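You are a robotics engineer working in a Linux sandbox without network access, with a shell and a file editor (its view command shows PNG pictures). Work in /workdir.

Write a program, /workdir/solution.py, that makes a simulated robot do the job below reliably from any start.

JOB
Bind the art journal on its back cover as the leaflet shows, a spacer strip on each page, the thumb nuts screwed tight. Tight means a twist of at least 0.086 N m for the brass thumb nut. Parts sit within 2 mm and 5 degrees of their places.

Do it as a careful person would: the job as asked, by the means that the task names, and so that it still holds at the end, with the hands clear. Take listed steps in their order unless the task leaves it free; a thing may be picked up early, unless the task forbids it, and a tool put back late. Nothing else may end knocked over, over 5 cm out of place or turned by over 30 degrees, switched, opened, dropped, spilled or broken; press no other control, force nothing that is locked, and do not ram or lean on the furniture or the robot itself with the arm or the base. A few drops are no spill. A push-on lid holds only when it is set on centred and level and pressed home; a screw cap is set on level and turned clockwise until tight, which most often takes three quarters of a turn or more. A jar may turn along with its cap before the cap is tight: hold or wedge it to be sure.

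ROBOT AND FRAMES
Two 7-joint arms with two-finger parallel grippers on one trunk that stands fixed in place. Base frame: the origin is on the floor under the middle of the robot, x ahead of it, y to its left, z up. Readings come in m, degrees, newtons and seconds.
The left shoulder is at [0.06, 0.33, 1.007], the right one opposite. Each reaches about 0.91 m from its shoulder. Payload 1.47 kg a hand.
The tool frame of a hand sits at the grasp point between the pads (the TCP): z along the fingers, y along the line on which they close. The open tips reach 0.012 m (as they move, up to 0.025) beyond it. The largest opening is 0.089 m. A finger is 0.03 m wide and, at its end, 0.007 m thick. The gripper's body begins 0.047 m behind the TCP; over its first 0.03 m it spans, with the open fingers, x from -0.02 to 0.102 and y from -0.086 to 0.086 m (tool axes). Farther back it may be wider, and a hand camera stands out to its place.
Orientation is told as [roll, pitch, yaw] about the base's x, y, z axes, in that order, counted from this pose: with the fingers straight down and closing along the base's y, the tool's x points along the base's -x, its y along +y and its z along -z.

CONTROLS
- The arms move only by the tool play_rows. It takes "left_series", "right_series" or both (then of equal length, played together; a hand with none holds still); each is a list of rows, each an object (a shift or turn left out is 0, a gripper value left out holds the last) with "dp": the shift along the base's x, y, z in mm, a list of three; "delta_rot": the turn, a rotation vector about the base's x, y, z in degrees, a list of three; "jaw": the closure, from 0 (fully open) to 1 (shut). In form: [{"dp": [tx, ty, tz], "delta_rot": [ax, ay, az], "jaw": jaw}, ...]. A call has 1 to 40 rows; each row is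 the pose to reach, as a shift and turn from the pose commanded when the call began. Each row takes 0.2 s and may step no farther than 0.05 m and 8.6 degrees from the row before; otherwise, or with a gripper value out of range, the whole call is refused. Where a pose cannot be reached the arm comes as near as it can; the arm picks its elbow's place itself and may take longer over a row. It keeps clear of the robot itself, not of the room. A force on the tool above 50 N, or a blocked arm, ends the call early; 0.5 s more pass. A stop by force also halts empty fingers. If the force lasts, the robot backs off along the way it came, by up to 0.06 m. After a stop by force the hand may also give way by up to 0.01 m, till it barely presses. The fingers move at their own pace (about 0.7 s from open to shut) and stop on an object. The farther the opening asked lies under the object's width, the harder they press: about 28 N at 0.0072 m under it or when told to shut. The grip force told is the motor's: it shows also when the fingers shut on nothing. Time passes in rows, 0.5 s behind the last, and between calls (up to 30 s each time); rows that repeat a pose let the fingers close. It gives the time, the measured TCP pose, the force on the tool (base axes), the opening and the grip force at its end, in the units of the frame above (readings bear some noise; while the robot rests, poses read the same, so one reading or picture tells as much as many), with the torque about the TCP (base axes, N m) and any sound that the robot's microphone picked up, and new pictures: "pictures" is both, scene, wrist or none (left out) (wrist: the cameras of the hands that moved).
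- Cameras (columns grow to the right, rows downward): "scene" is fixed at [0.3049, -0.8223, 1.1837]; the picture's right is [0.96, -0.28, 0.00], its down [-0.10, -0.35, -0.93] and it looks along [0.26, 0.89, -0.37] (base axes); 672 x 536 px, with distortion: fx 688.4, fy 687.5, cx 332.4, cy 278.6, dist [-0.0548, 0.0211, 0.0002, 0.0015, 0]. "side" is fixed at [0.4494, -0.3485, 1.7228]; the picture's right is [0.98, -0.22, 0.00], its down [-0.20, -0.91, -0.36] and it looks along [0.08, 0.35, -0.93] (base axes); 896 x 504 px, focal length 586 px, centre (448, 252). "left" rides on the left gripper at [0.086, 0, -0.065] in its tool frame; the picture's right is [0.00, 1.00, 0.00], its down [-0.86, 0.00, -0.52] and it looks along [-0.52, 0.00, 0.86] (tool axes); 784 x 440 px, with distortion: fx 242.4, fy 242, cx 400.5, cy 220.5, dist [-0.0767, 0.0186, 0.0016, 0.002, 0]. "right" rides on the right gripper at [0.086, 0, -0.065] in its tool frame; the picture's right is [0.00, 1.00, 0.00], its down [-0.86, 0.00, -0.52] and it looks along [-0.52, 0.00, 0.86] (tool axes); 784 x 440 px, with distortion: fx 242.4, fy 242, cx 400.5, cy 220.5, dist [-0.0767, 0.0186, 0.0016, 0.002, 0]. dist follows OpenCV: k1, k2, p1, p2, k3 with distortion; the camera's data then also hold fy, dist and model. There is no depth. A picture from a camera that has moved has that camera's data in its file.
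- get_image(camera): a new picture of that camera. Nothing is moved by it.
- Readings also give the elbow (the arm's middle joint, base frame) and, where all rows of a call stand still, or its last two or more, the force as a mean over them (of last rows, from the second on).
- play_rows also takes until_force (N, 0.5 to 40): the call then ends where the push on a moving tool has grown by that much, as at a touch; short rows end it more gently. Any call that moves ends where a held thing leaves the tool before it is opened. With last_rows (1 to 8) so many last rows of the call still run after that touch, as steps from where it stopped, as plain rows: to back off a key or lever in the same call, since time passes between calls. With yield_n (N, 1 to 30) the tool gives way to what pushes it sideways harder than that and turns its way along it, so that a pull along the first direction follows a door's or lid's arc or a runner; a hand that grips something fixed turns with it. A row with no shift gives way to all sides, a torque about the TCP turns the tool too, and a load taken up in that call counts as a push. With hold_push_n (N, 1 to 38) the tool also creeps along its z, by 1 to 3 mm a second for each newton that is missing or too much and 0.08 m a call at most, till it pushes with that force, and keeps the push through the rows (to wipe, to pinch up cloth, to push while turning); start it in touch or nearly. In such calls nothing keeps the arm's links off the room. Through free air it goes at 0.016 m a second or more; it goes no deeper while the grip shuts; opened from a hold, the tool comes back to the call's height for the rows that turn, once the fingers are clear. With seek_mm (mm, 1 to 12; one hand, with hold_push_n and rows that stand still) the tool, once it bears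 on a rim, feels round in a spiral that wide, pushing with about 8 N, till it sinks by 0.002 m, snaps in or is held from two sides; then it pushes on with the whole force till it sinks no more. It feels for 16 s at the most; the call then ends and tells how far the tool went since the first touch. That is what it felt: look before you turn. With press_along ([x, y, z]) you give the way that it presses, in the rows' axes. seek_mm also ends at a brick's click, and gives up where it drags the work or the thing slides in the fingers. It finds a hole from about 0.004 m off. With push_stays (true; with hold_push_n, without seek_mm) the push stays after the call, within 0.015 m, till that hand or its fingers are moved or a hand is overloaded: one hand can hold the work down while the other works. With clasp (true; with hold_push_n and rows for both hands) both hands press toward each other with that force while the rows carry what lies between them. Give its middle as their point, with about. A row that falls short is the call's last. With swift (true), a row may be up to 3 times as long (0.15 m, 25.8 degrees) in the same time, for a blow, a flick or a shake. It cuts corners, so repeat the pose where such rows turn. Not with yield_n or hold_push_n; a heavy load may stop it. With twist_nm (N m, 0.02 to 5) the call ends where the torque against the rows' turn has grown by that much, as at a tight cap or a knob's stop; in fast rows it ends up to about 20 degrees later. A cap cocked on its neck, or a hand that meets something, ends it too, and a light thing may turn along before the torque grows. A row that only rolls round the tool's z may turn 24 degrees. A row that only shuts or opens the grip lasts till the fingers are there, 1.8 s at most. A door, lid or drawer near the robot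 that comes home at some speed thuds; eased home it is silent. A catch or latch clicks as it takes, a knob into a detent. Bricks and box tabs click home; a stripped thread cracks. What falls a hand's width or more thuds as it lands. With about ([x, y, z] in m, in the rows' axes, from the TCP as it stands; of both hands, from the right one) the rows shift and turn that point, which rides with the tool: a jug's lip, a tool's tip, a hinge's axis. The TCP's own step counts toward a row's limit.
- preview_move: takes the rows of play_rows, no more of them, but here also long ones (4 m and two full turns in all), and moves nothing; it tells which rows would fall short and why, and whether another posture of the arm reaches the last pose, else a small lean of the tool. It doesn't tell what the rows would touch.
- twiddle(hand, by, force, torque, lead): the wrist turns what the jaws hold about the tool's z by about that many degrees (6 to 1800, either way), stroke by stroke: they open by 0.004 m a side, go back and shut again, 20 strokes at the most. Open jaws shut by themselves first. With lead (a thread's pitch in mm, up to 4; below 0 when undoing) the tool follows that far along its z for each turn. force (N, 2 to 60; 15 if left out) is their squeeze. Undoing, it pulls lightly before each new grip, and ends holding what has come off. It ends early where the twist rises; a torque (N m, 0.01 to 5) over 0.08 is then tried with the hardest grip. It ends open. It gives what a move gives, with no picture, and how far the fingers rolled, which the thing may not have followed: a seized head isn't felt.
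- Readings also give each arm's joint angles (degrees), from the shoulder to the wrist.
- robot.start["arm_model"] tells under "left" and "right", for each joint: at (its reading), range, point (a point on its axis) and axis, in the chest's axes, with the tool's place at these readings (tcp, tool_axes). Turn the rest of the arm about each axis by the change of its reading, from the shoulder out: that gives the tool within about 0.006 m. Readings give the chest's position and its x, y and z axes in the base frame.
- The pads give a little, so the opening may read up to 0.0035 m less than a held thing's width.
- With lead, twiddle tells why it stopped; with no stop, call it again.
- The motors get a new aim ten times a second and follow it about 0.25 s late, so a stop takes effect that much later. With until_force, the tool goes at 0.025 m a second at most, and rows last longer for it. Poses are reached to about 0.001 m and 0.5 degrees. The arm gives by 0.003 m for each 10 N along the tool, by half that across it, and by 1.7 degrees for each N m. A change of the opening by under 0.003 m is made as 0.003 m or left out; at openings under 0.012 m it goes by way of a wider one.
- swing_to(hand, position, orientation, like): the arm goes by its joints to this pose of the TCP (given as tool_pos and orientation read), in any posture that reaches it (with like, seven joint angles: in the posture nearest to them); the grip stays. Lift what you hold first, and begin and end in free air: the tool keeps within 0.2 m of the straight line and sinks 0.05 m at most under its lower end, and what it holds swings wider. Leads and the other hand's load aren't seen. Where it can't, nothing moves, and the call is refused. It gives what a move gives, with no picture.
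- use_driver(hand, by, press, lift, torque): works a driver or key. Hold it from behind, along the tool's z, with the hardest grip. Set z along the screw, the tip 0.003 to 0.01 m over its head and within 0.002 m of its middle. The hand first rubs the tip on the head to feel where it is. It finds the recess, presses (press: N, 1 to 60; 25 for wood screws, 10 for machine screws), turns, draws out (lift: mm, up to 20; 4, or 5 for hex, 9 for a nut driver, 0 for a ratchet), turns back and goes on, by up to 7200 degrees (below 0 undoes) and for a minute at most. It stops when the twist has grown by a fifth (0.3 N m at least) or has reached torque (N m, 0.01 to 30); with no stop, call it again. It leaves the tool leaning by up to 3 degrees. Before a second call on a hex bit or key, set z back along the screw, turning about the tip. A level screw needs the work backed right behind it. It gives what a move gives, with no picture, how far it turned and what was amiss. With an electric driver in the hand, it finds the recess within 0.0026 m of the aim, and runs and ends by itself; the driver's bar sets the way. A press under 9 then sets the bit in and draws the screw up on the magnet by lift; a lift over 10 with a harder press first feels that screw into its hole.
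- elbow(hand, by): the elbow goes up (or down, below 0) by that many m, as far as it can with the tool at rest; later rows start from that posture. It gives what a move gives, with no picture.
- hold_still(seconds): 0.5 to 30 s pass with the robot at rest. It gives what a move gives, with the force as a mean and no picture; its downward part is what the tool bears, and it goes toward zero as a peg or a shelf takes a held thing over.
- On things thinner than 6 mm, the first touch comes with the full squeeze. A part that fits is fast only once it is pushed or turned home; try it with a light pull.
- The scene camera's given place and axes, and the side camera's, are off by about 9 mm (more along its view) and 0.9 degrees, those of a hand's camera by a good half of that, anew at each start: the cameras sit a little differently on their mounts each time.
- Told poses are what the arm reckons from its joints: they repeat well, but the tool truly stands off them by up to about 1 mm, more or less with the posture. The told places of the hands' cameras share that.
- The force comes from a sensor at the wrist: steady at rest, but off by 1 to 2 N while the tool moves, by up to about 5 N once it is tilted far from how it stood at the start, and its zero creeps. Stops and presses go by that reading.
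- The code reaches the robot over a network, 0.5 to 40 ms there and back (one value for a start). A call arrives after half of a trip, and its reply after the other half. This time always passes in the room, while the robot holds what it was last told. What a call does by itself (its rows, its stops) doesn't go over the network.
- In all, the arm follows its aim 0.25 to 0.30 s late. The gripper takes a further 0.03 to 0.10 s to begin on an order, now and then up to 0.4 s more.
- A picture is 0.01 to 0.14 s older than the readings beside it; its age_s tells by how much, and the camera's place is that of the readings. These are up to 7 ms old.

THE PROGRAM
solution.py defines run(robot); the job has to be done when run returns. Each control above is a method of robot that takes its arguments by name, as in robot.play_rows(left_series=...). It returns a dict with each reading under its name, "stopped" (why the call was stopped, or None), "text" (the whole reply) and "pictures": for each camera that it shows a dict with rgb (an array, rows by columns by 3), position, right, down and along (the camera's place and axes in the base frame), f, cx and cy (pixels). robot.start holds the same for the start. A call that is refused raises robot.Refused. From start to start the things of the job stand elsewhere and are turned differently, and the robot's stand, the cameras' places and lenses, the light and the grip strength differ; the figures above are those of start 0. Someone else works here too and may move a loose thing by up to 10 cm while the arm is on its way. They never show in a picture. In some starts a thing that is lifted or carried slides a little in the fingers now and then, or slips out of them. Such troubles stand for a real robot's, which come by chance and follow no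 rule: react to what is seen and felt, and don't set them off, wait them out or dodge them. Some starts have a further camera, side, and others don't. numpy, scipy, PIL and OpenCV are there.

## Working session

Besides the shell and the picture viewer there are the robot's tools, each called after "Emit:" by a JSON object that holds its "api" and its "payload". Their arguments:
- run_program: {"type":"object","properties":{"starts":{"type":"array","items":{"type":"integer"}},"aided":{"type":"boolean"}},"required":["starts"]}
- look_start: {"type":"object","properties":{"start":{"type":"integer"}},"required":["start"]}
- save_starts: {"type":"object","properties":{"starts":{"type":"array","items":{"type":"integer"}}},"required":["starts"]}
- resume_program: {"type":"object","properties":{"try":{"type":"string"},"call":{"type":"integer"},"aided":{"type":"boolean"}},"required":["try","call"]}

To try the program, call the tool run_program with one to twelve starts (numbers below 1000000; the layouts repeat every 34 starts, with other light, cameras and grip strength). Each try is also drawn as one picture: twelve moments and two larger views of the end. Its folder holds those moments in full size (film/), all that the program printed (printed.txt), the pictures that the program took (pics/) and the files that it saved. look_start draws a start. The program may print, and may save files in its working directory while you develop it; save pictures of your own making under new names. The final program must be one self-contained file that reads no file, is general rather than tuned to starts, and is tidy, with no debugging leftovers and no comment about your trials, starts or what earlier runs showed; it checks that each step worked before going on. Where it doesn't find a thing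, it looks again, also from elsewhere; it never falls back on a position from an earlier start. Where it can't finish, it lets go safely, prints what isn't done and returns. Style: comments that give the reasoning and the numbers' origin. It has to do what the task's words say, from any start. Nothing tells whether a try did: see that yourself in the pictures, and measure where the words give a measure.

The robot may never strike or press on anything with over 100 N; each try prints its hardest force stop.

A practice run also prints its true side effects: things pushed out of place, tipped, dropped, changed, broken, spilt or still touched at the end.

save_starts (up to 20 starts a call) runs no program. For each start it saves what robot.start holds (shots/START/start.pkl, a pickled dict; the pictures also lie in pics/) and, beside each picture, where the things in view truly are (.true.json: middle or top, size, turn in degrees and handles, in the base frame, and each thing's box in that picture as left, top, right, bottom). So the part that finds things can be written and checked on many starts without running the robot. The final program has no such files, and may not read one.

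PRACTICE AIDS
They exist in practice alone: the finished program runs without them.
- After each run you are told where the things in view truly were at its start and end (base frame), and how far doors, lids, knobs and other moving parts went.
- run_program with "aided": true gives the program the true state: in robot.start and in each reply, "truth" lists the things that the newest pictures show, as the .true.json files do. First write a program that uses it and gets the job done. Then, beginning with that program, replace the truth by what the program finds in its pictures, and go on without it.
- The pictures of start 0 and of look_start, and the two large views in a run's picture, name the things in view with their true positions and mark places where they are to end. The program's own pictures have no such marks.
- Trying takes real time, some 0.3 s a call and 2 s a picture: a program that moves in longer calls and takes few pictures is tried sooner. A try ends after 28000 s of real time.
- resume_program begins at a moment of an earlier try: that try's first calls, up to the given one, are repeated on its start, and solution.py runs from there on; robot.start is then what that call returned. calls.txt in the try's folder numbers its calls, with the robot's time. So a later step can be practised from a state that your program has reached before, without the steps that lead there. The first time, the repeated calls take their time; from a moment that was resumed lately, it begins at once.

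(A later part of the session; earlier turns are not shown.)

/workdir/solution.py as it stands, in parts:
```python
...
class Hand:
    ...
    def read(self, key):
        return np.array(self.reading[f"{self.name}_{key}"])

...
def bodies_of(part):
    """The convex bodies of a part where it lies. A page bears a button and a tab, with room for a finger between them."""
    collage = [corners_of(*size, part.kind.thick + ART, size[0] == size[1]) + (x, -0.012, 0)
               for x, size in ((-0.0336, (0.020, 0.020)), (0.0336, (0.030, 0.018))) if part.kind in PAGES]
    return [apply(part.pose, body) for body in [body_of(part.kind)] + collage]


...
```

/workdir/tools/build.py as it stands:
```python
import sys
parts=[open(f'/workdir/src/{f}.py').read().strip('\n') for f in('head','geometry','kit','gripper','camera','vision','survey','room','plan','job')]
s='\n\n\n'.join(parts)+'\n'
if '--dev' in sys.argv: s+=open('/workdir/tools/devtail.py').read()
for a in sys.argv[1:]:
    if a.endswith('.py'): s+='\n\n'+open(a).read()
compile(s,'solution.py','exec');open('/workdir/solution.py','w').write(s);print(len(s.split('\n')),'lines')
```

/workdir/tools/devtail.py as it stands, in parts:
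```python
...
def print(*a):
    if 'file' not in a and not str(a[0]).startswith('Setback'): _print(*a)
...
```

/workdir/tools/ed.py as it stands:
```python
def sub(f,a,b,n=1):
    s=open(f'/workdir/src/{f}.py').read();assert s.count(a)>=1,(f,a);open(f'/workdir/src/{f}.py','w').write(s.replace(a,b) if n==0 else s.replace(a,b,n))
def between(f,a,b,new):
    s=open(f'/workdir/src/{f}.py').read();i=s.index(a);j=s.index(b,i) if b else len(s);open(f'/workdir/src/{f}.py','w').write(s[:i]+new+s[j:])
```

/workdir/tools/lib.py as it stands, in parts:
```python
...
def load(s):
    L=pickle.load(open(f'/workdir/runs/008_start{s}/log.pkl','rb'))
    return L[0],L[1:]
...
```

Emit:
{"api": "run_program", "payload": {"starts": [45,9,57,0,5,24,10,14], "aided": true}}

```text
start 45: the program ran to its end; ended at 861 s after 472 calls; force stops 0; side effects: none; picture: runs/026_start45/film.png
truly, at the start (base frame, m): blue page middle [0.642, 0.261, 0.76], turned -90.0 degrees; spacer strip middle [0.628, 0.101, 0.758], turned -90.0 degrees; yellow page middle [0.726, -0.211, 0.76], turned -90.0 degrees; spacer strip middle [0.628, -0.051, 0.758], turned -90.0 degrees; green page middle [0.81, 0.261, 0.76], turned -90.0 degrees; spacer strip middle [0.672, 0.101, 0.758], turned -90.0 degrees; pink page middle [0.726, 0.261, 0.76], turned -90.0 degrees; spacer strip middle [0.672, -0.051, 0.758], turned -90.0 degrees; front cover middle [0.81, -0.211, 0.758], turned -90.0 degrees; cream washer middle [0.642, -0.18, 0.758], turned -90.0 degrees; cream washer middle [0.642, -0.24, 0.758], turned -90.0 degrees; brass thumb nut middle [0.627, -0.147, 0.755], turned -18.0 degrees; brass thumb nut middle [0.704, 0.146, 0.755], turned -48.0 degrees; binding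 board middle [0.726, 0.025, 0.75], turned -90.0 degrees; back cover middle [0.748, 0.025, 0.776], turned -90.0 degrees; letter y block middle [0.691, -0.353, 0.762], turned -90.0 degrees
truly, at the end (base frame, m): blue page middle [0.747, 0.025, 0.763], turned -90.0 degrees; spacer strip middle [0.766, 0.025, 0.774], turned -90.0 degrees; yellow page middle [0.747, 0.024, 0.768], turned -90.0 degrees; spacer strip middle [0.767, 0.024, 0.78], turned -90.0 degrees; green page middle [0.747, 0.025, 0.773], turned -90.0 degrees; spacer strip middle [0.766, 0.025, 0.764], turned -90.0 degrees; pink page middle [0.747, 0.025, 0.779], turned -90.0 degrees; spacer strip middle [0.766, 0.025, 0.769], turned -90.0 degrees; front cover middle [0.81, -0.211, 0.758], turned -90.0 degrees; cream washer middle [0.642, -0.18, 0.758], turned -90.0 degrees; cream washer middle [0.642, -0.24, 0.758], turned -90.0 degrees; brass thumb nut middle [0.627, -0.147, 0.755], turned -18.0 degrees; brass thumb nut middle [0.704, 0.146, 0.755], turned -48.0 degrees; back cover middle [0.748, 0.025, 0.776], turned -90.0 degrees; binding board middle [0.726, 0.025, 0.75], turned -90.0 degrees; journal leaflet middle [0.919, 0.025, 0.883], turned -90.0 degrees
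time up

start 9: the program ran to its end; ended at 820 s after 500 calls; force stops 0; side effects: none; picture: runs/026_start9/film.png
truly, at the start (base frame, m): blue page middle [0.592, 0.161, 0.76], turned -90.0 degrees; spacer strip middle [0.578, 0.001, 0.758], turned -90.0 degrees; yellow page middle [0.676, -0.311, 0.76], turned -90.0 degrees; spacer strip middle [0.578, -0.151, 0.758], turned -90.0 degrees; green page middle [0.76, 0.161, 0.76], turned -90.0 degrees; spacer strip middle [0.622, 0.001, 0.758], turned -90.0 degrees; pink page middle [0.676, 0.161, 0.76], turned -90.0 degrees; spacer strip middle [0.622, -0.151, 0.758], turned -90.0 degrees; front cover middle [0.76, -0.311, 0.758], turned -90.0 degrees; cream washer middle [0.592, -0.28, 0.758], turned -90.0 degrees; cream washer middle [0.592, -0.34, 0.758], turned -90.0 degrees; brass thumb nut middle [0.765, -0.147, 0.755], turned -73.0 degrees; brass thumb nut middle [0.674, 0.035, 0.755], turned 34.0 degrees; binding board middle [0.676, -0.075, 0.75], turned -90.0 degrees; back cover middle [0.698, -0.075, 0.776], turned -90.0 degrees; letter y block middle [0.641, -0.453, 0.762], turned -90.0 degrees
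truly, at the end (base frame, m): blue page middle [0.698, -0.075, 0.763], turned -89.0 degrees; spacer strip middle [0.716, -0.075, 0.774], turned -90.0 degrees; yellow page middle [0.697, -0.075, 0.768], turned -90.0 degrees; spacer strip middle [0.716, -0.075, 0.78], turned -90.0 degrees; green page middle [0.697, -0.075, 0.773], turned -90.0 degrees; spacer strip middle [0.716, -0.075, 0.769], turned -90.0 degrees; pink page middle [0.697, -0.075, 0.779], turned -90.0 degrees; spacer strip middle [0.716, -0.075, 0.764], turned 90.0 degrees; front cover middle [0.76, -0.311, 0.758], turned -90.0 degrees; cream washer middle [0.592, -0.28, 0.758], turned -90.0 degrees; cream washer middle [0.592, -0.34, 0.758], turned -90.0 degrees; brass thumb nut middle [0.765, -0.147, 0.755], turned -73.0 degrees; brass thumb nut middle [0.674, 0.035, 0.755], turned 34.0 degrees; back cover middle [0.698, -0.075, 0.776], turned -90.0 degrees; binding board middle [0.676, -0.075, 0.75], turned -90.0 degrees; journal leaflet middle [0.869, -0.075, 0.883], turned -90.0 degrees
time up

start 57: the program ran to its end; ended at 970 s after 520 calls; force stops 0; side effects: none; picture: runs/026_start57/film.png
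truly, at the start (base frame, m): blue page middle [0.642, 0.111, 0.76], turned -90.0 degrees; spacer strip middle [0.628, -0.049, 0.758], turned -90.0 degrees; yellow page middle [0.726, -0.361, 0.76], turned -90.0 degrees; spacer strip middle [0.628, -0.201, 0.758], turned -90.0 degrees; green page middle [0.81, 0.111, 0.76], turned -90.0 degrees; spacer strip middle [0.672, -0.049, 0.758], turned -90.0 degrees; pink page middle [0.726, 0.111, 0.76], turned -90.0 degrees; spacer strip middle [0.672, -0.201, 0.758], turned -90.0 degrees; front cover middle [0.81, -0.361, 0.758], turned -90.0 degrees; cream washer middle [0.642, -0.33, 0.758], turned -90.0 degrees; cream washer middle [0.642, -0.39, 0.758], turned -90.0 degrees; brass thumb nut middle [0.744, -0.249, 0.755], turned 169.0 degrees; brass thumb nut middle [0.706, 0.017, 0.755], turned -150.0 degrees
truly, at the end (base frame, m): blue page middle [0.747, -0.125, 0.763], turned -90.0 degrees; spacer strip middle [0.766, -0.125, 0.78], turned -90.0 degrees; yellow page middle [0.747, -0.124, 0.768], turned -90.0 degrees; spacer strip middle [0.766, -0.125, 0.775], turned -90.0 degrees; green page middle [0.747, -0.125, 0.773], turned -90.0 degrees; spacer strip middle [0.766, -0.125, 0.769], turned -90.0 degrees; pink page middle [0.747, -0.125, 0.779], turned -90.0 degrees; spacer strip middle [0.766, -0.125, 0.764], turned -90.0 degrees; front cover middle [0.81, -0.361, 0.758], turned -90.0 degrees; cream washer middle [0.642, -0.33, 0.758], turned -90.0 degrees; cream washer middle [0.642, -0.39, 0.758], turned -90.0 degrees; brass thumb nut middle [0.744, -0.249, 0.755], turned 169.0 degrees; brass thumb nut middle [0.706, 0.017, 0.755], turned -150.0 degrees; back cover middle [0.748, -0.125, 0.776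], turned -90.0 degrees; binding board middle [0.726, -0.125, 0.75], turned -90.0 degrees; journal leaflet middle [0.919, -0.125, 0.883], turned -90.0 degrees
time up

start 0: the program ran to its end; ended at 750 s after 448 calls; force stops 0; side effects: none; picture: runs/026_start0/film.png
truly, at the start (base frame, m): blue page middle [0.542, 0.211, 0.76], turned -90.0 degrees; spacer strip middle [0.528, 0.051, 0.758], turned -90.0 degrees; yellow page middle [0.626, -0.261, 0.76], turned -90.0 degrees; spacer strip middle [0.528, -0.101, 0.758], turned -90.0 degrees; green page middle [0.71, 0.211, 0.76], turned -90.0 degrees; spacer strip middle [0.572, 0.051, 0.758], turned -90.0 degrees; pink page middle [0.626, 0.211, 0.76], turned -90.0 degrees; spacer strip middle [0.572, -0.101, 0.758], turned -90.0 degrees; front cover middle [0.71, -0.261, 0.758], turned -90.0 degrees; cream washer middle [0.542, -0.23, 0.758], turned -90.0 degrees; cream washer middle [0.542, -0.29, 0.758], turned -90.0 degrees; brass thumb nut middle [0.717, -0.012, 0.755], turned -136.0 degrees; brass thumb nut middle [0.572, -0.326, 0.755], turned 106.0 degrees; binding board middle [0.626, -0.025, 0.75], turned -90.0 degrees; back cover middle [0.648, -0.025, 0.776], turned -90.0 degrees; letter y block middle [0.591, -0.403, 0.762], turned -90.0 degrees
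truly, at the end (base frame, m): blue page middle [0.648, -0.026, 0.763], turned -90.0 degrees; spacer strip middle [0.666, -0.026, 0.774], turned -90.0 degrees; yellow page middle [0.648, -0.026, 0.768], turned -90.0 degrees; spacer strip middle [0.666, -0.026, 0.78], turned -90.0 degrees; green page middle [0.647, -0.026, 0.773], turned -90.0 degrees; spacer strip middle [0.667, -0.026, 0.764], turned -90.0 degrees; pink page middle [0.647, -0.026, 0.779], turned -90.0 degrees; spacer strip middle [0.666, -0.025, 0.769], turned -90.0 degrees; front cover middle [0.71, -0.261, 0.758], turned -90.0 degrees; cream washer middle [0.542, -0.23, 0.758], turned -90.0 degrees; cream washer middle [0.542, -0.29, 0.758], turned -90.0 degrees; brass thumb nut middle [0.717, -0.012, 0.755], turned -136.0 degrees; brass thumb nut middle [0.572, -0.326, 0.755], turned 106.0 degrees; back cover middle [0.647, -0.025, 0.776], turned -90.0 degrees; binding board middle [0.626, -0.025, 0.75], turned -90.0 degrees; journal leaflet middle [0.819, -0.025, 0.883], turned -90.0 degrees
time up

start 5: the program ran to its end; ended at 736 s after 477 calls; force stops 0; side effects: none; picture: runs/026_start5/film.png
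truly, at the start (base frame, m): blue page middle [0.592, 0.111, 0.76], turned -90.0 degrees; spacer strip middle [0.578, -0.049, 0.758], turned -90.0 degrees; yellow page middle [0.676, -0.361, 0.76], turned -90.0 degrees; spacer strip middle [0.578, -0.201, 0.758], turned -90.0 degrees; green page middle [0.76, 0.111, 0.76], turned -90.0 degrees; spacer strip middle [0.622, -0.049, 0.758], turned -90.0 degrees; pink page middle [0.676, 0.111, 0.76], turned -90.0 degrees; spacer strip middle [0.622, -0.201, 0.758], turned -90.0 degrees; front cover middle [0.76, -0.361, 0.758], turned -90.0 degrees; cream washer middle [0.592, -0.33, 0.758], turned -90.0 degrees; cream washer middle [0.592, -0.39, 0.758], turned -90.0 degrees; brass thumb nut middle [0.547, -0.154, 0.746], turned -91.0 degrees; brass thumb nut middle [0.769, -0.147, 0.755], turned -82.0 degrees; letter y block middle [0.641, -0.503, 0.762], turned -90.0 degrees; letter k block middle [0.641, -0.551, 0.762], turned -90.0 degrees; letter e block middle [0.696, -0.503, 0.762], turned -90.0 degrees
truly, at the end (base frame, m): blue page middle [0.697, -0.125, 0.763], turned -90.0 degrees; spacer strip middle [0.578, -0.049, 0.758], turned -90.0 degrees; yellow page middle [0.697, -0.124, 0.768], turned -90.0 degrees; spacer strip middle [0.578, -0.201, 0.758], turned -90.0 degrees; green page middle [0.76, 0.111, 0.76], turned -90.0 degrees; spacer strip middle [0.701, -0.1, 0.775], turned -90.0 degrees; pink page middle [0.676, 0.111, 0.76], turned -90.0 degrees; spacer strip middle [0.716, -0.125, 0.764], turned -90.0 degrees; front cover middle [0.76, -0.361, 0.758], turned -90.0 degrees; cream washer middle [0.592, -0.33, 0.758], turned -90.0 degrees; cream washer middle [0.592, -0.39, 0.758],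 turned -90.0 degrees; brass thumb nut middle [0.547, -0.154, 0.746], turned -91.0 degrees; brass thumb nut middle [0.769, -0.147, 0.755], turned -82.0 degrees; letter y block middle [0.641, -0.503, 0.762], turned -90.0 degrees; letter k block middle [0.641, -0.551, 0.762], turned -90.0 degrees; letter u block middle [0.641, -0.599, 0.762], turned -90.0 degrees
Not done, since the spacer strip cannot be found. Still to be put on: spacer strip, green page, spacer strip, pink page, spacer strip, front cover, washer, washer, thumb nut, thumb nut.

start 24: the program ran to its end; ended at 761 s after 455 calls; force stops 0; side effects: none; picture: runs/026_start24/film.png
truly, at the start (base frame, m): blue page middle [0.592, 0.311, 0.76], turned -90.0 degrees; spacer strip middle [0.578, 0.151, 0.758], turned -90.0 degrees; yellow page middle [0.676, -0.161, 0.76], turned -90.0 degrees; spacer strip middle [0.578, -0.001, 0.758], turned -90.0 degrees; green page middle [0.76, 0.311, 0.76], turned -90.0 degrees; spacer strip middle [0.622, 0.151, 0.758], turned -90.0 degrees; pink page middle [0.676, 0.311, 0.76], turned -90.0 degrees; spacer strip middle [0.622, -0.001, 0.758], turned -90.0 degrees; front cover middle [0.76, -0.161, 0.758], turned -90.0 degrees; cream washer middle [0.592, -0.13, 0.758], turned -90.0 degrees; cream washer middle [0.592, -0.19, 0.758], turned -90.0 degrees; brass thumb nut middle [0.704, 0.224, 0.755], turned -34.0 degrees; brass thumb nut middle [0.575, -0.083, 0.755], turned 83.0 degrees; letter y block middle [0.641, -0.303, 0.762], turned -90.0 degrees; letter k block middle [0.641, -0.351, 0.762], turned -90.0 degrees; letter e block middle [0.696, -0.303, 0.762], turned -90.0 degrees
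truly, at the end (base frame, m): blue page middle [0.697, 0.075, 0.763], turned -90.0 degrees; spacer strip middle [0.716, 0.075, 0.774], turned -90.0 degrees; yellow page middle [0.697, 0.074, 0.768], turned -90.0 degrees; spacer strip middle [0.716, 0.075, 0.78], turned -90.0 degrees; green page middle [0.697, 0.074, 0.773], turned -90.0 degrees; spacer strip middle [0.716, 0.074, 0.764], turned -90.0 degrees; pink page middle [0.697, 0.074, 0.779], turned -90.0 degrees; spacer strip middle [0.716, 0.075, 0.769], turned -90.0 degrees; front cover middle [0.76, -0.161, 0.758], turned -90.0 degrees; cream washer middle [0.592, -0.13, 0.758], turned -90.0 degrees; cream washer middle [0.592, -0.19, 0.758], turned -90.0 degrees; brass thumb nut middle [0.704, 0.224, 0.755], turned -34.0 degrees; brass thumb nut middle [0.575, -0.083, 0.755], turned 83.0 degrees; back cover middle [0.697, 0.075, 0.776], turned -90.0 degrees; binding board middle [0.676, 0.075, 0.75], turned -90.0 degrees; journal leaflet middle [0.871, 0.062, 0.883], turned -91.0 degrees
time up

start 10: the program ran to its end; ended at 771 s after 460 calls; force stops 0; side effects: none; picture: runs/026_start10/film.png
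truly, at the start (base frame, m): blue page middle [0.592, 0.211, 0.76], turned -90.0 degrees; spacer strip middle [0.578, 0.051, 0.758], turned -90.0 degrees; yellow page middle [0.676, -0.261, 0.76], turned -90.0 degrees; spacer strip middle [0.578, -0.101, 0.758], turned -90.0 degrees; green page middle [0.76, 0.211, 0.76], turned -90.0 degrees; spacer strip middle [0.622, 0.051, 0.758], turned -90.0 degrees; pink page middle [0.676, 0.211, 0.76], turned -90.0 degrees; spacer strip middle [0.622, -0.101, 0.758], turned -90.0 degrees; front cover middle [0.76, -0.261, 0.758], turned -90.0 degrees; cream washer middle [0.592, -0.23, 0.758], turned -90.0 degrees; cream washer middle [0.592, -0.29, 0.758], turned -90.0 degrees; brass thumb nut middle [0.708, 0.066, 0.755], turned -172.0 degrees; brass thumb nut middle [0.69, 0.098, 0.755], turned 90.0 degrees; binding board middle [0.676, -0.025, 0.75], turned -90.0 degrees; back cover middle [0.698, -0.025, 0.776], turned -90.0 degrees
truly, at the end (base frame, m): blue page middle [0.699, -0.024, 0.763], turned -90.0 degrees; spacer strip middle [0.718, -0.025, 0.774], turned -90.0 degrees; yellow page middle [0.699, -0.024, 0.768], turned -90.0 degrees; spacer strip middle [0.717, -0.025, 0.78], turned -90.0 degrees; green page middle [0.699, -0.025, 0.773], turned -90.0 degrees; spacer strip middle [0.718, -0.024, 0.764], turned -90.0 degrees; pink page middle [0.698, -0.024, 0.779], turned -90.0 degrees; spacer strip middle [0.718, -0.025, 0.769], turned -90.0 degrees; front cover middle [0.76, -0.261, 0.758], turned -90.0 degrees; cream washer middle [0.592, -0.23, 0.758], turned -90.0 degrees; cream washer middle [0.592, -0.29, 0.758], turned -90.0 degrees; brass thumb nut middle [0.708, 0.066, 0.755], turned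 -172.0 degrees; brass thumb nut middle [0.69, 0.098, 0.755], turned 90.0 degrees; back cover middle [0.698, -0.025, 0.776], turned -90.0 degrees; binding board middle [0.676, -0.025, 0.75], turned -90.0 degrees; journal leaflet middle [0.869, -0.025, 0.883], turned -90.0 degrees
time up

start 14: the program ran to its end; ended at 750 s after 463 calls; force stops 0; side effects: none; picture: runs/026_start14/film.png
truly, at the start (base frame, m): blue page middle [0.542, 0.311, 0.76], turned -90.0 degrees; spacer strip middle [0.528, 0.151, 0.758], turned -90.0 degrees; yellow page middle [0.626, -0.161, 0.76], turned -90.0 degrees; spacer strip middle [0.528, -0.001, 0.758], turned -90.0 degrees; green page middle [0.71, 0.311, 0.76], turned -90.0 degrees; spacer strip middle [0.572, 0.151, 0.758], turned -90.0 degrees; pink page middle [0.626, 0.311, 0.76], turned -90.0 degrees; spacer strip middle [0.572, -0.001, 0.758], turned -90.0 degrees; front cover middle [0.71, -0.161, 0.758], turned -90.0 degrees; cream washer middle [0.542, -0.13, 0.758], turned -90.0 degrees; cream washer middle [0.542, -0.19, 0.758], turned -90.0 degrees; brass thumb nut middle [0.704, 0.115, 0.755], turned 126.0 degrees; brass thumb nut middle [0.674, 0.181, 0.755], turned -141.0 degrees; binding board middle [0.626, 0.075, 0.75], turned -90.0 degrees; back cover middle [0.648, 0.075, 0.776], turned -90.0 degrees; letter y block middle [0.591, -0.303, 0.762], turned -90.0 degrees
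truly, at the end (base frame, m): blue page middle [0.648, 0.074, 0.763], turned -90.0 degrees; spacer strip middle [0.667, 0.074, 0.774], turned -90.0 degrees; yellow page middle [0.649, 0.074, 0.768], turned -90.0 degrees; spacer strip middle [0.667, 0.074, 0.78], turned -90.0 degrees; green page middle [0.648, 0.074, 0.773], turned -90.0 degrees; spacer strip middle [0.667, 0.074, 0.764], turned -90.0 degrees; pink page middle [0.648, 0.075, 0.779], turned -90.0 degrees; spacer strip middle [0.667, 0.075, 0.769], turned -90.0 degrees; front cover middle [0.71, -0.161, 0.758], turned -90.0 degrees; cream washer middle [0.542, -0.13, 0.758], turned -90.0 degrees; cream washer middle [0.542, -0.19, 0.758], turned -90.0 degrees; brass thumb nut middle [0.704, 0.115, 0.755], turned 126.0 degrees; brass thumb nut middle [0.674, 0.181, 0.755], turned -141.0 degrees; back cover middle [0.648, 0.075, 0.776], turned -90.0 degrees; binding board middle [0.626, 0.075, 0.75], turned -90.0 degrees; journal leaflet middle [0.819, 0.075, 0.883], turned -90.0 degrees
time up
```

```bash
cd /workdir; grep -E '^(!!|END|DROP|    ASTRAY|    SLIDE|Trace)' runs/026_start5/log.txt | cut -c1-200; echo; grep -n 'DROP' runs/026_start5/log.txt | tail -1; grep -n -A45 "$(grep DROP runs/026_start5/log.txt | tail -1)" runs/026_start5/log.txt | cut -c1-190; python3 - <<'E'
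import pickle
R=pickle.load(open('/workdir/runs/026_start24/rec.pkl','rb'))
last=None
for i,(n,kw,r) in enumerate(R):
    for t in r.get('truth') or []:
        if 'leaflet' in t['name'] and t['centre']!=last:
            last=t['centre'];print(i,n,r['time'],t['centre'],t['yaw'])
E
```

```text
DROP spacer strip -10 10
!! SETBACK dropped
    ASTRAY spacer strip (686.0 -115.9 766.4) yaw -90.1 tip (-0.4 -0.0) TRUE (686 -115) z (765 768) yaw -90.0 tilt 0
DROP spacer strip 4 25
!! SETBACK dropped
    ASTRAY spacer strip (701.4 -101.2 771.3) yaw -89.9 tip (-0.3 0.0) TRUE (702 -101) z (768 774) yaw -90.0 tilt 14
!! SETBACK the spacer strip was not gripped
    ASTRAY spacer strip None
    ASTRAY spacer strip (578.2 -203.3 751.1) yaw -89.0 tip (1.6 0.0) TRUE (578 -201) z (757 760) yaw -90.0 tilt 0
    SLIDE None cpu 63 None
!! SETBACK the spacer strip cannot be got at
    ASTRAY spacer strip None
    ASTRAY spacer strip None
END cpu 84 wall 1659

229:DROP spacer strip 4 25
229:DROP spacer strip 4 25
230-  #177 t282 r n2  (701.4 -101.4 837.6) F(0.0 0.2 -0.1) Tz-0.01 w22.9  
231-  #178 t283 r n2  (701.4 -101.4 837.6) F(-0.1 0.2 0.0) Tz0.00 w0.0  
232-!! SETBACK dropped
233-  #180 t286 r n2  (701.4 -101.4 837.6) F(-0.1 0.1 0.0) Tz0.00 w22.0  
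234-  #181 t287 r n1  (700.7 -101.2 847.8) F(0.1 0.1 -0.1) Tz-0.01 w88.7  
235-  #183 pic 41 right
236-  #184 t291 r n12  (701.2 -101.4 848.1) F(0.2 0.1 -0.1) Tz-0.01 w88.7  
237-  #186 pic 42 right
238-  #187 t295 r n12  (700.6 -101.5 848.1) F(0.1 0.2 -0.3) Tz-0.01 w88.7  
239-  #189 pic 43 right
240-      lean 0.82 (701.1 -100.7 770.0) yaw -89.7 tip (0.0 -29.1)
241-      lean 0.82 (701.2 -100.7 770.0) yaw -89.7 tip (-0.3 -29.0)
242-      lean 0.82 (701.2 -100.7 769.9) yaw -89.6 tip (-0.1 -27.6)
243-      lean 0.82 (701.2 -100.7 769.9) yaw -89.5 tip (-0.0 -28.8)
244-      lean 0.82 (701.2 -100.8 769.8) yaw -89.6 tip (-0.2 -28.1)
245-    fit spacer strip 3 (701.1 -101.1 770.4) yaw -89.8 tip (-0.0 -18.2) sup (0.90 0.74 0.81 0.76) b0.08  TRUE (702 -101) z (768 774) yaw -90.0 tilt 14
246-    fit spacer strip 3 (701.4 -101.2 771.3) yaw -89.9 tip (-0.3 0.0) sup (0.65 0.90 0.51 0.84) b-0.00  TRUE (702 -101) z (768 774) yaw -90.0 tilt 14
247-    ASTRAY spacer strip (701.4 -101.2 771.3) yaw -89.9 tip (-0.3 0.0) TRUE (702 -101) z (768 774) yaw -90.0 tilt 14
248-== spacer strip (701.4 -101.2 771.3) yaw -89.9 tip (-0.3 0.0) right roll 0 pitch 0 off -20 c46 facing -180 cpu 38 wall 650
249-== spacer strip (701.4 -101.2 771.3) yaw -89.9 tip (-0.3 0.0) right roll 0 pitch 0 off -20 c46 facing -180 cpu 39 wall 651
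250-== spacer strip (701.4 -101.2 771.3) yaw -89.9 tip (-0.3 0.0) right roll 0 pitch 0 off -20 c46 facing -180 cpu 40 wall 652
251-== spacer strip (701.4 -101.2 771.3) yaw -89.9 tip (-0.3 0.0) right roll 0 pitch 0 off -20 c46 facing -180 cpu 41 wall 653
252-  #190 t311 r n23  (701.4 -121.0 839.3) F(-0.1 -0.2 -0.4) Tz-0.01 w21.5  
253-  #192 pic 44 right
254-    fit spacer strip 1 (701.5 -101.5 771.4) yaw -89.8 tip (-0.4 -0.0) sup (0.34 0.94 0.85 0.86) b0.07  TRUE (702 -101) z (768 774) yaw -90.0 tilt 14
255-    fit spacer strip 1 (701.5 -101.5 771.4) yaw -89.8 tip (-0.4 -0.0) sup (0.34 0.94 0.85 0.86) b0.07  TRUE (702 -101) z (768 774) yaw -90.0 tilt 14
256-  #193 t313 r n2  (701.8 -121.9 814.9) F(0.0 0.0 -0.1) Tz-0.01 w21.5  
257-  #195 pic 45 right
258-    fit spacer strip 2 (701.6 -101.4 771.3) yaw -89.8 tip (-0.5 -0.1) sup (0.35 0.93 0.90 0.84) b0.06  TRUE (702 -101) z (768 774) yaw -90.0 tilt 14
259-    fit spacer strip 2 (701.6 -101.4 771.4) yaw -89.8 tip (-0.5 -0.1) sup (0.35 0.93 0.90 0.85) b0.06  TRUE (702 -101) z (768 774) yaw -90.0 tilt 14
260-  #196 t318 r n15 until=3 (701.5 -121.6 793.7) F(-0.1 -0.1 -0.2) Tz-0.01 w21.5  
261-    left -0.2
262-  #197 t319 r n2  (701.5 -121.7 793.6) F(-0.1 -0.1 -0.1) Tz-0.02 w2.9  
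263-  #198 t320 r n2  (701.5 -121.7 793.6) F(-0.1 -0.1 -0.3) Tz-0.01 w22.0  
264-!! SETBACK the spacer strip was not gripped
265-  #199 t322 r n3  (701.4 -121.4 838.2) F(0.1 0.0 -0.8) Tz-0.01 w22.0  
266-  #200 t323 r n1  (701.3 -101.6 848.1) F(-0.1 0.2 -0.1) Tz-0.02 w88.7  
267-  #202 pic 46 right
268-  #203 t327 r n12  (701.7 -101.5 848.5) F(0.0 -0.2 -0.5) Tz-0.02 w88.7  
269-  #205 pic 47 right
270-  #206 t331 r n12  (701.5 -101.1 847.9) F(0.0 0.0 -0.4) Tz0.00 w88.7  
271-  #208 pic 48 right
272-      lean 0.30 (571.6 -52.6 753.4) yaw -84.0 tip (6.2 -24.5)
273-      lean 0.23 (579.1 -201.2 758.7) yaw -87.0 tip (2.4 -13.8)
274-      lean 0.31 (571.4 -52.5 753.2) yaw -83.9 tip (6.0 -24.6)
9 play_rows 16.1 [0.871, 0.062, 0.883] -91.0
```

```bash
cd /workdir && sed -n 36,284p src/vision.py
```

```text
def search(views, kind, centre, half, swing=90, cell=0.001, count=1):
    """The best places for a part in the plane of pose `centre`, within `half` (m, along its x and y)
    and `swing` degrees of it, as (score, pose), the best first. An empty board scores 0, a perfect match 1."""
    to_top = shift(0, 0, kind.thick * (0.5 if kind is NUT else 1.0))
    margin = np.hypot(kind.length, kind.width) / 2 + 0.005
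    (shown,), points = plan_view(views, [kind.tint], centre @ to_top, np.add(half, margin), cell)
    angles = [0.0] if kind.round else np.arange(-swing, swing + 1, 3.0)
    best, angle = np.full(shown.shape, -1.0), np.zeros(shown.shape)
    for degrees in angles:
        score = cv2.filter2D(shown, -1, stencil(kind, degrees, cell), borderType=cv2.BORDER_CONSTANT)
        angle[score > best] = degrees
        best = np.maximum(best, score)
    local = apply(invert(centre), points)
    best[(abs(local[..., :2]) > np.add(half, cell)).any(axis=2)] = -1.0
    found = []
    for _ in range(count):
        spot = np.unravel_index(np.argmax(best), best.shape)
        pose = centre @ shift(*local[spot][:2], 0) @ turn(Z, angle[spot])
        found.append((best[spot], pose))
        apart = abs(apply(invert(pose), points)[..., :2])
        best[(apart < 0.9 * np.array([kind.length, kind.width])).all(axis=2)] = -1.0
    return found


def edges_of(kind, pose, view):
    """Points on the edges that a part shows to this view (in the part's frame), the edges' outward
    normals in the picture, and on which of the part's four sides each point lies."""
    corners = corners_of(kind.length, kind.width, kind.thick, kind.round)
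    if kind is WASHER:
        corners = np.vstack([circle(kind.width / 2 - inset, z) for inset, z in
                             ((CHAMFER, 0), (0, CHAMFER), (0, kind.thick - CHAMFER), (CHAMFER, kind.thick))])
    local = (apply(pose, corners) - view.origin) @ view.axes
    hull = corners[cv2.convexHull((1000 * local[:, :2] / local[:, 2:]).astype(np.float32), returnPoints=False)[:, 0]]
    loops = [hull, circle(HOLE / 2, kind.thick, 24)] if kind is WASHER else [hull]
    segments = [ends for loop in loops for ends in zip(loop, np.roll(loop, -1, axis=0))]
    points, ahead = [], []
    for a, b in segments:
        length = np.linalg.norm(b - a)
        steps = max(30 if length > 0.014 else 1, round(length / 0.0015))   # a strip's short ends must count too
        points += [a + (b - a) * (i + 0.5) / steps for i in range(steps)]
        ahead += [(b - a) / length * 1e-4] * steps
    points = np.array(points)
    along = unit(view.project(apply(pose, points + ahead)) - view.project(apply(pose, points)))
    sides = np.round(azimuth(points / (kind.length, kind.width, 1)) / 90) % 4
    return points, np.c_[along[:, 1], -along[:, 0]], sides


def sharpness(inner, outer):
    """The step in colour across an edge, as a share of the brightness there."""
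    return np.linalg.norm(outer - inner, axis=-1) / ((inner + outer).mean(axis=-1) / 2 + 30)


def best_on_edges(views, kind, poses, handicaps):
    """Of these neighbouring poses, the one whose edges lie on the sharpest steps of colour, side by side."""
    scores = []
    for view in views:
        points, normals, sides = edges_of(kind, poses[np.argmin(handicaps)], view)
        pixels = np.vstack([view.project(placed(some, points)).astype(np.float32) for some in np.array_split(poses, 10)])
        sharp = np.nan_to_num(sharpness(*(view.sample(view.colour, pixels + k * normals) for k in (-0.7, 0.7))), nan=0.02)
        scores += [(sharp / (sharp + 0.12))[:, sides == side].mean(axis=1) for side in np.unique(sides)]
    return poses[np.argmax(np.mean(scores, axis=0) - handicaps)]


def edge_offsets(view, kind, pixels, normals, window):
    """How far out along each normal the part's edge lies (pixels), and how clear it is (0 to 1; NaN unseen).

    The edge is the steepest change of colour, preferring one where the part's own hue ends.
    """
    steps = np.arange(-window - 3, window + 3.01, 0.5)
    line = pixels[:, None] + normals[:, None] * steps[:, None]
    colour, alike = view.sample(view.colour, line), view.sample(view.likeness(kind.tint), line)
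    seen = ~np.isnan(alike[:, abs(steps) <= 1.5]).any(axis=1)
    span = len(steps) - 12

    def at(values, k):
        return values[:, 6 + k:6 + k + span]

    slope = np.nan_to_num(np.linalg.norm(at(colour, 1) - at(colour, -1), axis=2))
    slope /= np.nan_to_num(colour).mean(axis=(1, 2))[:, None] + 30
    ends = np.clip(sum(np.nan_to_num(at(alike, -k) - at(alike, k)) for k in (3, 4, 5, 6)) / 4, 0, 1)
    peak = (slope >= np.roll(slope, 1, axis=1)) & (slope > np.roll(slope, -1, axis=1))
    peak[:, [0, -1]] = False
    score = peak * slope / (slope + 0.08) * (0.25 + ends) * np.exp(-0.5 * (steps[6:-6] / (1.2 * window)) ** 2)
    rows, best = np.arange(len(pixels)), score.argmax(axis=1).clip(1, span - 2)
    before, top, after = (slope[rows, best + k] for k in (-1, 0, 1))
    offset = steps[6 + best] + 0.25 * np.clip((after - before) / np.maximum(2 * top - before - after, 1e-6), -1, 1)
    clear = peak[rows, best] * ramp(top, 0.02, 0.06) * (0.6 + 0.4 * ramp(ends[rows, best], 0.1, 0.5))
    return offset, np.where(seen, clear, np.nan)


Fit = namedtuple("Fit", "pose support seen doubt bias")


def fit_outline(views, kind, pose, slack, windows=(7, 5, 3, 2, 1.5)):
    """Lay a part's outline on its edges in the views. `slack` is how far the pose may be off:
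    along its own x, y, z (m) and about them (degrees). A seventh unknown takes up the fraction of a
    pixel by which blur moves all edges outward or inward."""
    def moved(x):
        return pose @ shift(x[:3]) @ turn(x[3:6])

    slack = np.r_[slack, 0.15]
    x, nudges = np.zeros(7), np.diag([1e-4] * 3 + [0.1] * 3 + [0])[:6]
    for window in windows:
        slopes, offsets, clear, sides = [], [], [], []
        for view in views:
            points, normals, side = edges_of(kind, moved(x), view)
            pixels = view.project(apply(moved(x), points))
            offset, weight = edge_offsets(view, kind, pixels + x[6] * normals, normals, window)
            slopes.append(np.transpose([((view.project(apply(moved(x + n), points)) - pixels) * normals).sum(1) / n.max()
                                        for n in nudges] + [np.ones(len(points))]))
            offsets.append(offset)
            clear.append(weight)
            sides.append(side)
        slopes, offsets, clear, sides = map(np.concatenate, (slopes, offsets, clear, sides))
        step = np.zeros(7)
        for width in np.linspace(1.0, 0.4, 6) * window:
            # Neighbouring points share their errors, so each counts as good to 1.5 pixels only.
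            weight = np.nan_to_num(clear) / (1 + ((offsets - slopes @ step) / width) ** 2) ** 2 / 1.5 ** 2
            normal = slopes.T @ (slopes * weight[:, None]) + np.diag(slack ** -2.0)
            step = np.linalg.solve(normal, slopes.T @ (weight * offsets) - x / slack ** 2)
        x = x + step
    agree = clear * (abs(offsets - slopes @ step) < 0.8)
    seen = [agree[(sides == side) & ~np.isnan(agree)] for side in range(4)]
    support = np.array([a.mean() if len(a) >= 5 else np.nan for a in seen])
    return Fit(moved(x), support, np.mean(~np.isnan(agree)), np.sqrt(np.diag(np.linalg.inv(normal)))[:6], x[6])


def spine_side(views, kind, pose):
    """The pose or its half turn, whichever has the holes (on the back cover: the posts) where they show."""
    def evidence(pose):
        if kind is BACK:
            shafts = np.array([(x, kind.spine, z) for x in POSTS for z in np.linspace(0.008, POST_TOP, 15)])
            return mean_seen([view.share(NUT.tint, apply(pose, shafts)) for view in views])
        return mean_seen([np.median(sharpness(*(view.sample(view.colour, view.project(apply(pose, ring))[None]) for ring in rings)))
                          for view in views for x in POSTS
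                          for rings in [[circle(r * HOLE, kind.thick, 16) + (x, kind.spine, 0) for r in (0.25, 0.75)]]])

    other = pose @ turn(Z, 180)
    return other if kind.spine and evidence(other) > evidence(pose) + 0.2 else pose


def is_sure(fit):
    """Three sides of a part at least show an edge where the fitted outline runs."""
    return np.sum(fit.support > 0.45) >= min(3, np.isfinite(fit.support).sum()) >= 2


def see_held(view, grip, pose):
    """Where a part is between the pads. They fix it crosswise, but it may slide and tip between them."""
    kind, pivot = grip.kind, shift(grip.offset, 0, 0)
    grid = np.array(list(product(np.arange(-0.012, 0.0121, 0.0005), [0] if kind.round else np.arange(-8, 8.1),
                                 np.arange(-0.006, 0.0061, 0.001))))
    poses = np.array([pose @ pivot @ shift(x, 0, z) @ turn(Y, tip) @ invert(pivot) for x, tip, z in grid])
    # One view can hardly tell along from down for a small part; of the two, down is the likelier slide.
    pose = best_on_edges([view], kind, poses, 0.04 * np.linalg.norm(grid / (0.004, 8, 0.008), axis=1))
    return fit_outline([view], kind, pose, (0.0007, 0.0005, 0.001, 1, 1, 1), (2.5, 2, 1.5))


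def see_stacked(views, kind, pose, slack):
    """Where a sheet lies on the book, if within 3 mm sideways and `slack` in height of the pose."""
    aside = np.arange(-0.003, 0.0031, 0.0005)
    grid = np.array(list(product(aside, aside, np.linspace(-slack, slack, 5), (-1, 0, 1))))
    poses = np.array([pose @ shift(x, y, z) @ turn(Z, yaw) for x, y, z, yaw in grid])
    pose = best_on_edges(views, kind, poses, 0.02 * np.linalg.norm(grid / (0.003, 0.003, slack, 2), axis=1))
    return fit_outline(views, kind, pose, (0.001, 0.001, slack / 2, 0.7, 0.3, 1), (2.5, 2, 1.5))


def shows(views, kind, fit):
    """Whether the part is there: its edges where they were fitted, and its tint within them."""
    inside = apply(fit.pose, outline(kind, -0.003))
    return is_sure(fit) and mean_seen([view.share(kind.tint, inside) for view in views]) > 0.3


def see_near(views, kind, pose):
    """The part, if it lies about where this pose says, and still does in the newest view; else None."""
    score, place = search(views, kind, pose, (max(kind.length / 4, 0.008), 0.008), swing=9)[0]
    fits = [fit_outline(views, kind, guess, (0.003, 0.003, 0.002, 0.7, 0.7, 2)) for guess in (pose, place)]
    fits = [fit for fit in fits if shows(views[-1:], kind, fit) or score > PLAIN and distance(fit.pose, place) < 0.003]
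    return max(fits, key=lambda fit: np.nansum(fit.support)).pose if fits else None


def outline(kind, grown, count=48):
    """Points round a part at half its height, on an outline grown by so much."""
    if kind.round:
        return circle(kind.width / 2 + grown, kind.thick / 2, count)
    square = circle(1, 0, count) / abs(circle(1, 0, count)).max(axis=1, keepdims=True)
    return square * (kind.length / 2 + grown, kind.width / 2 + grown, 0) + kind.thick / 2 * Z


def lean_to_fit(views, kind, pose):
    """From a level guess, shift and tilt a part until its tint shows within its outline and not round it.
    Each round draws poses round the best tenth of the last. Returns the score, as of search(), and the pose."""
    grown = np.array([-0.005, -0.0025, -0.0007, 0.0018, 0.003, 0.005])
    points, weights = np.vstack([outline(kind, by) for by in grown]), np.repeat(-np.sign(grown), 48) / (48 * len(grown))
    random = np.random.default_rng(0)
    mean, spread = np.zeros(6), np.diag([0.007, 0.007, 0.007, 20, 15, 6]) ** 2
    for _ in range(14):
        drawn = random.multivariate_normal(mean, spread, 300)
        poses = np.array([pose @ shift(x[:3]) @ turn(x[3:] * (1, 1, not kind.round)) for x in drawn])
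        shown = [2 * view.sample(view.likeness(kind.tint), view.project(placed(poses, points))) - 1 for view in views]
        scores = np.nan_to_num(shown).mean(axis=0) @ weights
        best = drawn[np.argsort(scores)[-30:]]
        mean, spread = best.mean(axis=0), 0.8 * np.cov(best.T) + 0.3 * spread
    return scores.max(), poses[scores.argmax()]


def dome_up(views, pose):
    """A nut's pose or its reverse, whichever has the bore where a dark spot shows and the dome where none does.
    The bore is 50 to 90 per cent darker than the face round it; the dome's darkest spot, under 30."""
    def evidence(pose):
        rings = placed(pose[None], np.vstack([circle(radius, 0, 16) for radius in (0.0005, 0.0015, 0.0025, 0.0035, 0.0055)]))
        shown = [view.sample(view.colour, view.project(rings))[0].mean(axis=1)
                 for view in views if unit(pose[:3, 3] - view.origin) @ pose[:3, 2] > 0.3]
        return np.nan_to_num(mean_seen([1 - bright[:-16].min() / np.median(bright[-16:]) for bright in shown]) - 0.4)

    return max(pose, pose @ shift(0, 0, NUT.thick) @ turn(X, 180), key=evidence)


def fit_nut(views, pose):
    """A nut near this level pose. It stands on an end unless it fits well, and clearly better, on its side."""
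    standing = fit_outline(views, NUT, pose, (0.003, 0.003, 0.003, 0.1, 0.1, 2))
    middle = shift(0, 0, NUT.thick / 2)
    lying = max((fit_outline(views, NUT, pose @ middle @ turn(Z, yaw) @ turn(Y, 90) @ invert(middle), (0.003, 0.003, 0.003, 15, 15, 2))
                 for yaw in range(0, 180, 20)), key=lambda fit: np.nansum(fit.support))
    fit = lying if mean_seen(lying.support) > np.fmax(0.65, mean_seen(standing.support) + 0.12) else standing
    return fit._replace(pose=dome_up(views, fit.pose))


def fit_aslant(views, kind, pose):
    """A sheet or washer near this pose. Across a narrow one a tilt hardly shows,
    so that is taken to lie flat unless it then fits clearly worse."""
    fit = fit_outline(views, kind, pose, (0.003, 0.003, 0.003, 4, 4, 2), (5, 3, 2, 1.5))
    flat, tips = (level(fit.pose), 0.1) if kind.round else (unrolled(fit.pose), 4)
    flat = fit_outline(views, kind, flat, (0.002, 0.002, 0.002, 0.1, tips, 2), (3, 2, 1.5))
    return flat if kind.width < 0.02 and mean_seen(flat.support) > mean_seen(fit.support) - 0.12 else fit


def see_astray(views, kind, around):
    """A part that was dropped or moved, within 12 cm of the level pose `around` at the height of the
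    rests: it may lie on the table, on other parts or against the posts. None if it does not show."""
    hits = [hit for z in np.arange(-REST - BOARD, POST_TOP, BOARD)
            for hit in search(views, kind, around @ shift(0, 0, z), (0.12, 0.12), cell=0.002, count=2)]
    hits = [hit if kind is NUT else lean_to_fit(views, kind, hit[1]) for hit in sorted(hits, key=lambda hit: -hit[0])[:5]]
    for score, pose in sorted(hits, key=lambda hit: -hit[0]):
        fit = fit_nut(views, pose) if kind is NUT else fit_aslant(views, kind, pose)
        if score > (0.25 if is_sure(fit) else PLAIN):
            return fit.pose
    return None
```

```bash
cd /workdir && python3 - <<'E'
exec(open('/workdir/tools/ed.py').read())
sub('room','''    """The convex bodies of a part where it lies. A page bears a button and a tab, with room for a finger between them."""
''','''    """The convex bodies of a part where it lies. Every page bears the same collage: a round button
    and a tab, in these places and sizes, with room for a finger between them."""
''')
E
python3 tools/build.py && python3 -m pyflakes solution.py; grep -n -i -E 'DEV|_log|pickle|open\(|truth|start [0-9]|run [0-9]|trial|TODO' solution.py; awk 'length>140' solution.py | wc -l; sed -n 1,100p solution.py; rm -rf src_v10; cp -r src src_v10; cp solution.py /tmp/final_v10.py; python3 - <<'E'
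import random
random.seed(5)
print([l+34*random.randrange(100,29000) for l in (11,23,16,18,1,3,4,6,13)])
print([l+34*random.randrange(100,29000) for l in (21,25,26,27,28,30,32,33,24)])
E
```

```text
1774 lines
0
"""Binds the art journal as its leaflet shows: on the back cover's two posts go the blue, yellow, green
and pink pages with a spacer strip on each, then the front cover, two washers and two thumb nuts.

1. The fixed cameras give the bench roughly. Each hand then looks over its half of it, finds from its
   own pictures how its camera really sits, and the parts are found by their colours and outlines.
2. Each part is measured again from close by, pinched across its width, measured once more between the
   fingers, and lowered over the posts by touch. A picture or a touch shows that it lies as it should.
3. Each nut is felt onto its post and turned down in strokes until the wrist feels it tight.

A part that has slipped or been moved is looked for, pushed clear if the fingers have no room, and taken anew.
A nut that lies upside down or on its side is first rolled over onto its face.
"""
from collections import namedtuple
from functools import cache, cached_property
from itertools import combinations, product

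import cv2
import numpy as np
from scipy.ndimage import binary_fill_holes
from scipy.optimize import least_squares, linprog
from scipy.spatial.transform import Rotation as Rot


# ---------------------------------------------------------------------------------------------
# Poses are 4 x 4 matrices in the base frame; lengths in m, angles in degrees.
# ---------------------------------------------------------------------------------------------
X, Y, Z = np.eye(3)


def unit(v):
    return v / np.maximum(np.linalg.norm(v, axis=-1, keepdims=True), 1e-12)


def wrap(degrees):
    return (degrees + 180.0) % 360.0 - 180.0


def azimuth(v):
    return np.degrees(np.arctan2(v[..., 1], v[..., 0]))


def ramp(value, zero, one):
    return np.clip((value - zero) / (one - zero), 0.0, 1.0)


def shift(*xyz):
    pose = np.eye(4)
    pose[:3, 3] = np.ravel(xyz)
    return pose


def turn(axis, degrees=1.0):
    pose = np.eye(4)
    pose[:3, :3] = cv2.Rodrigues(np.radians(np.multiply(axis, float(degrees))))[0]
    return pose


def turn_between(start, end):
    return Rot.from_matrix(end[:3, :3] @ start[:3, :3].T).as_rotvec(degrees=True)


def apply(pose, points):
    return points @ pose[:3, :3].T + pose[:3, 3]


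def invert(pose):
    return np.linalg.inv(pose)


def tilt(pose):
    return np.degrees(np.arccos(np.clip(pose[2, 2], -1, 1)))


def level(pose):
    return shift(pose[:3, 3]) @ turn(Z, azimuth(pose[:3, 0]))


def unrolled(pose):
    """The pose turned about its x until its y is level."""
    return pose @ turn(X, -np.degrees(np.arctan2(pose[2, 1], pose[2, 2])))


def distance(a, b):
    return np.linalg.norm(a[:3, 3] - b[:3, 3])


def placed(poses, points):
    """The points under each of many poses."""
    return np.einsum("nij,mj->nmi", poses[:, :3, :3], points) + poses[:, None, :3, 3]


def circle(radius, z, count=48):
    angles = np.linspace(0, 2 * np.pi, count, endpoint=False)
    return np.c_[radius * np.cos(angles), radius * np.sin(angles), np.full(count, z)]


def corners_of(length, width, height, is_round=False):
    if is_round:
        return np.r_[circle(width / 2, height), circle(width / 2, 0)]
    return np.array(list(product((-0.5, 0.5), (-0.5, 0.5), (0, 1)))) * (length, width, height)
[697385, 288003, 829820, 402850, 889305, 772619, 940920, 827702, 729823]
[593933, 35725, 939650, 522165, 867912, 280870, 726442, 61199, 178150]
python3.13: No module named pyflakes
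```

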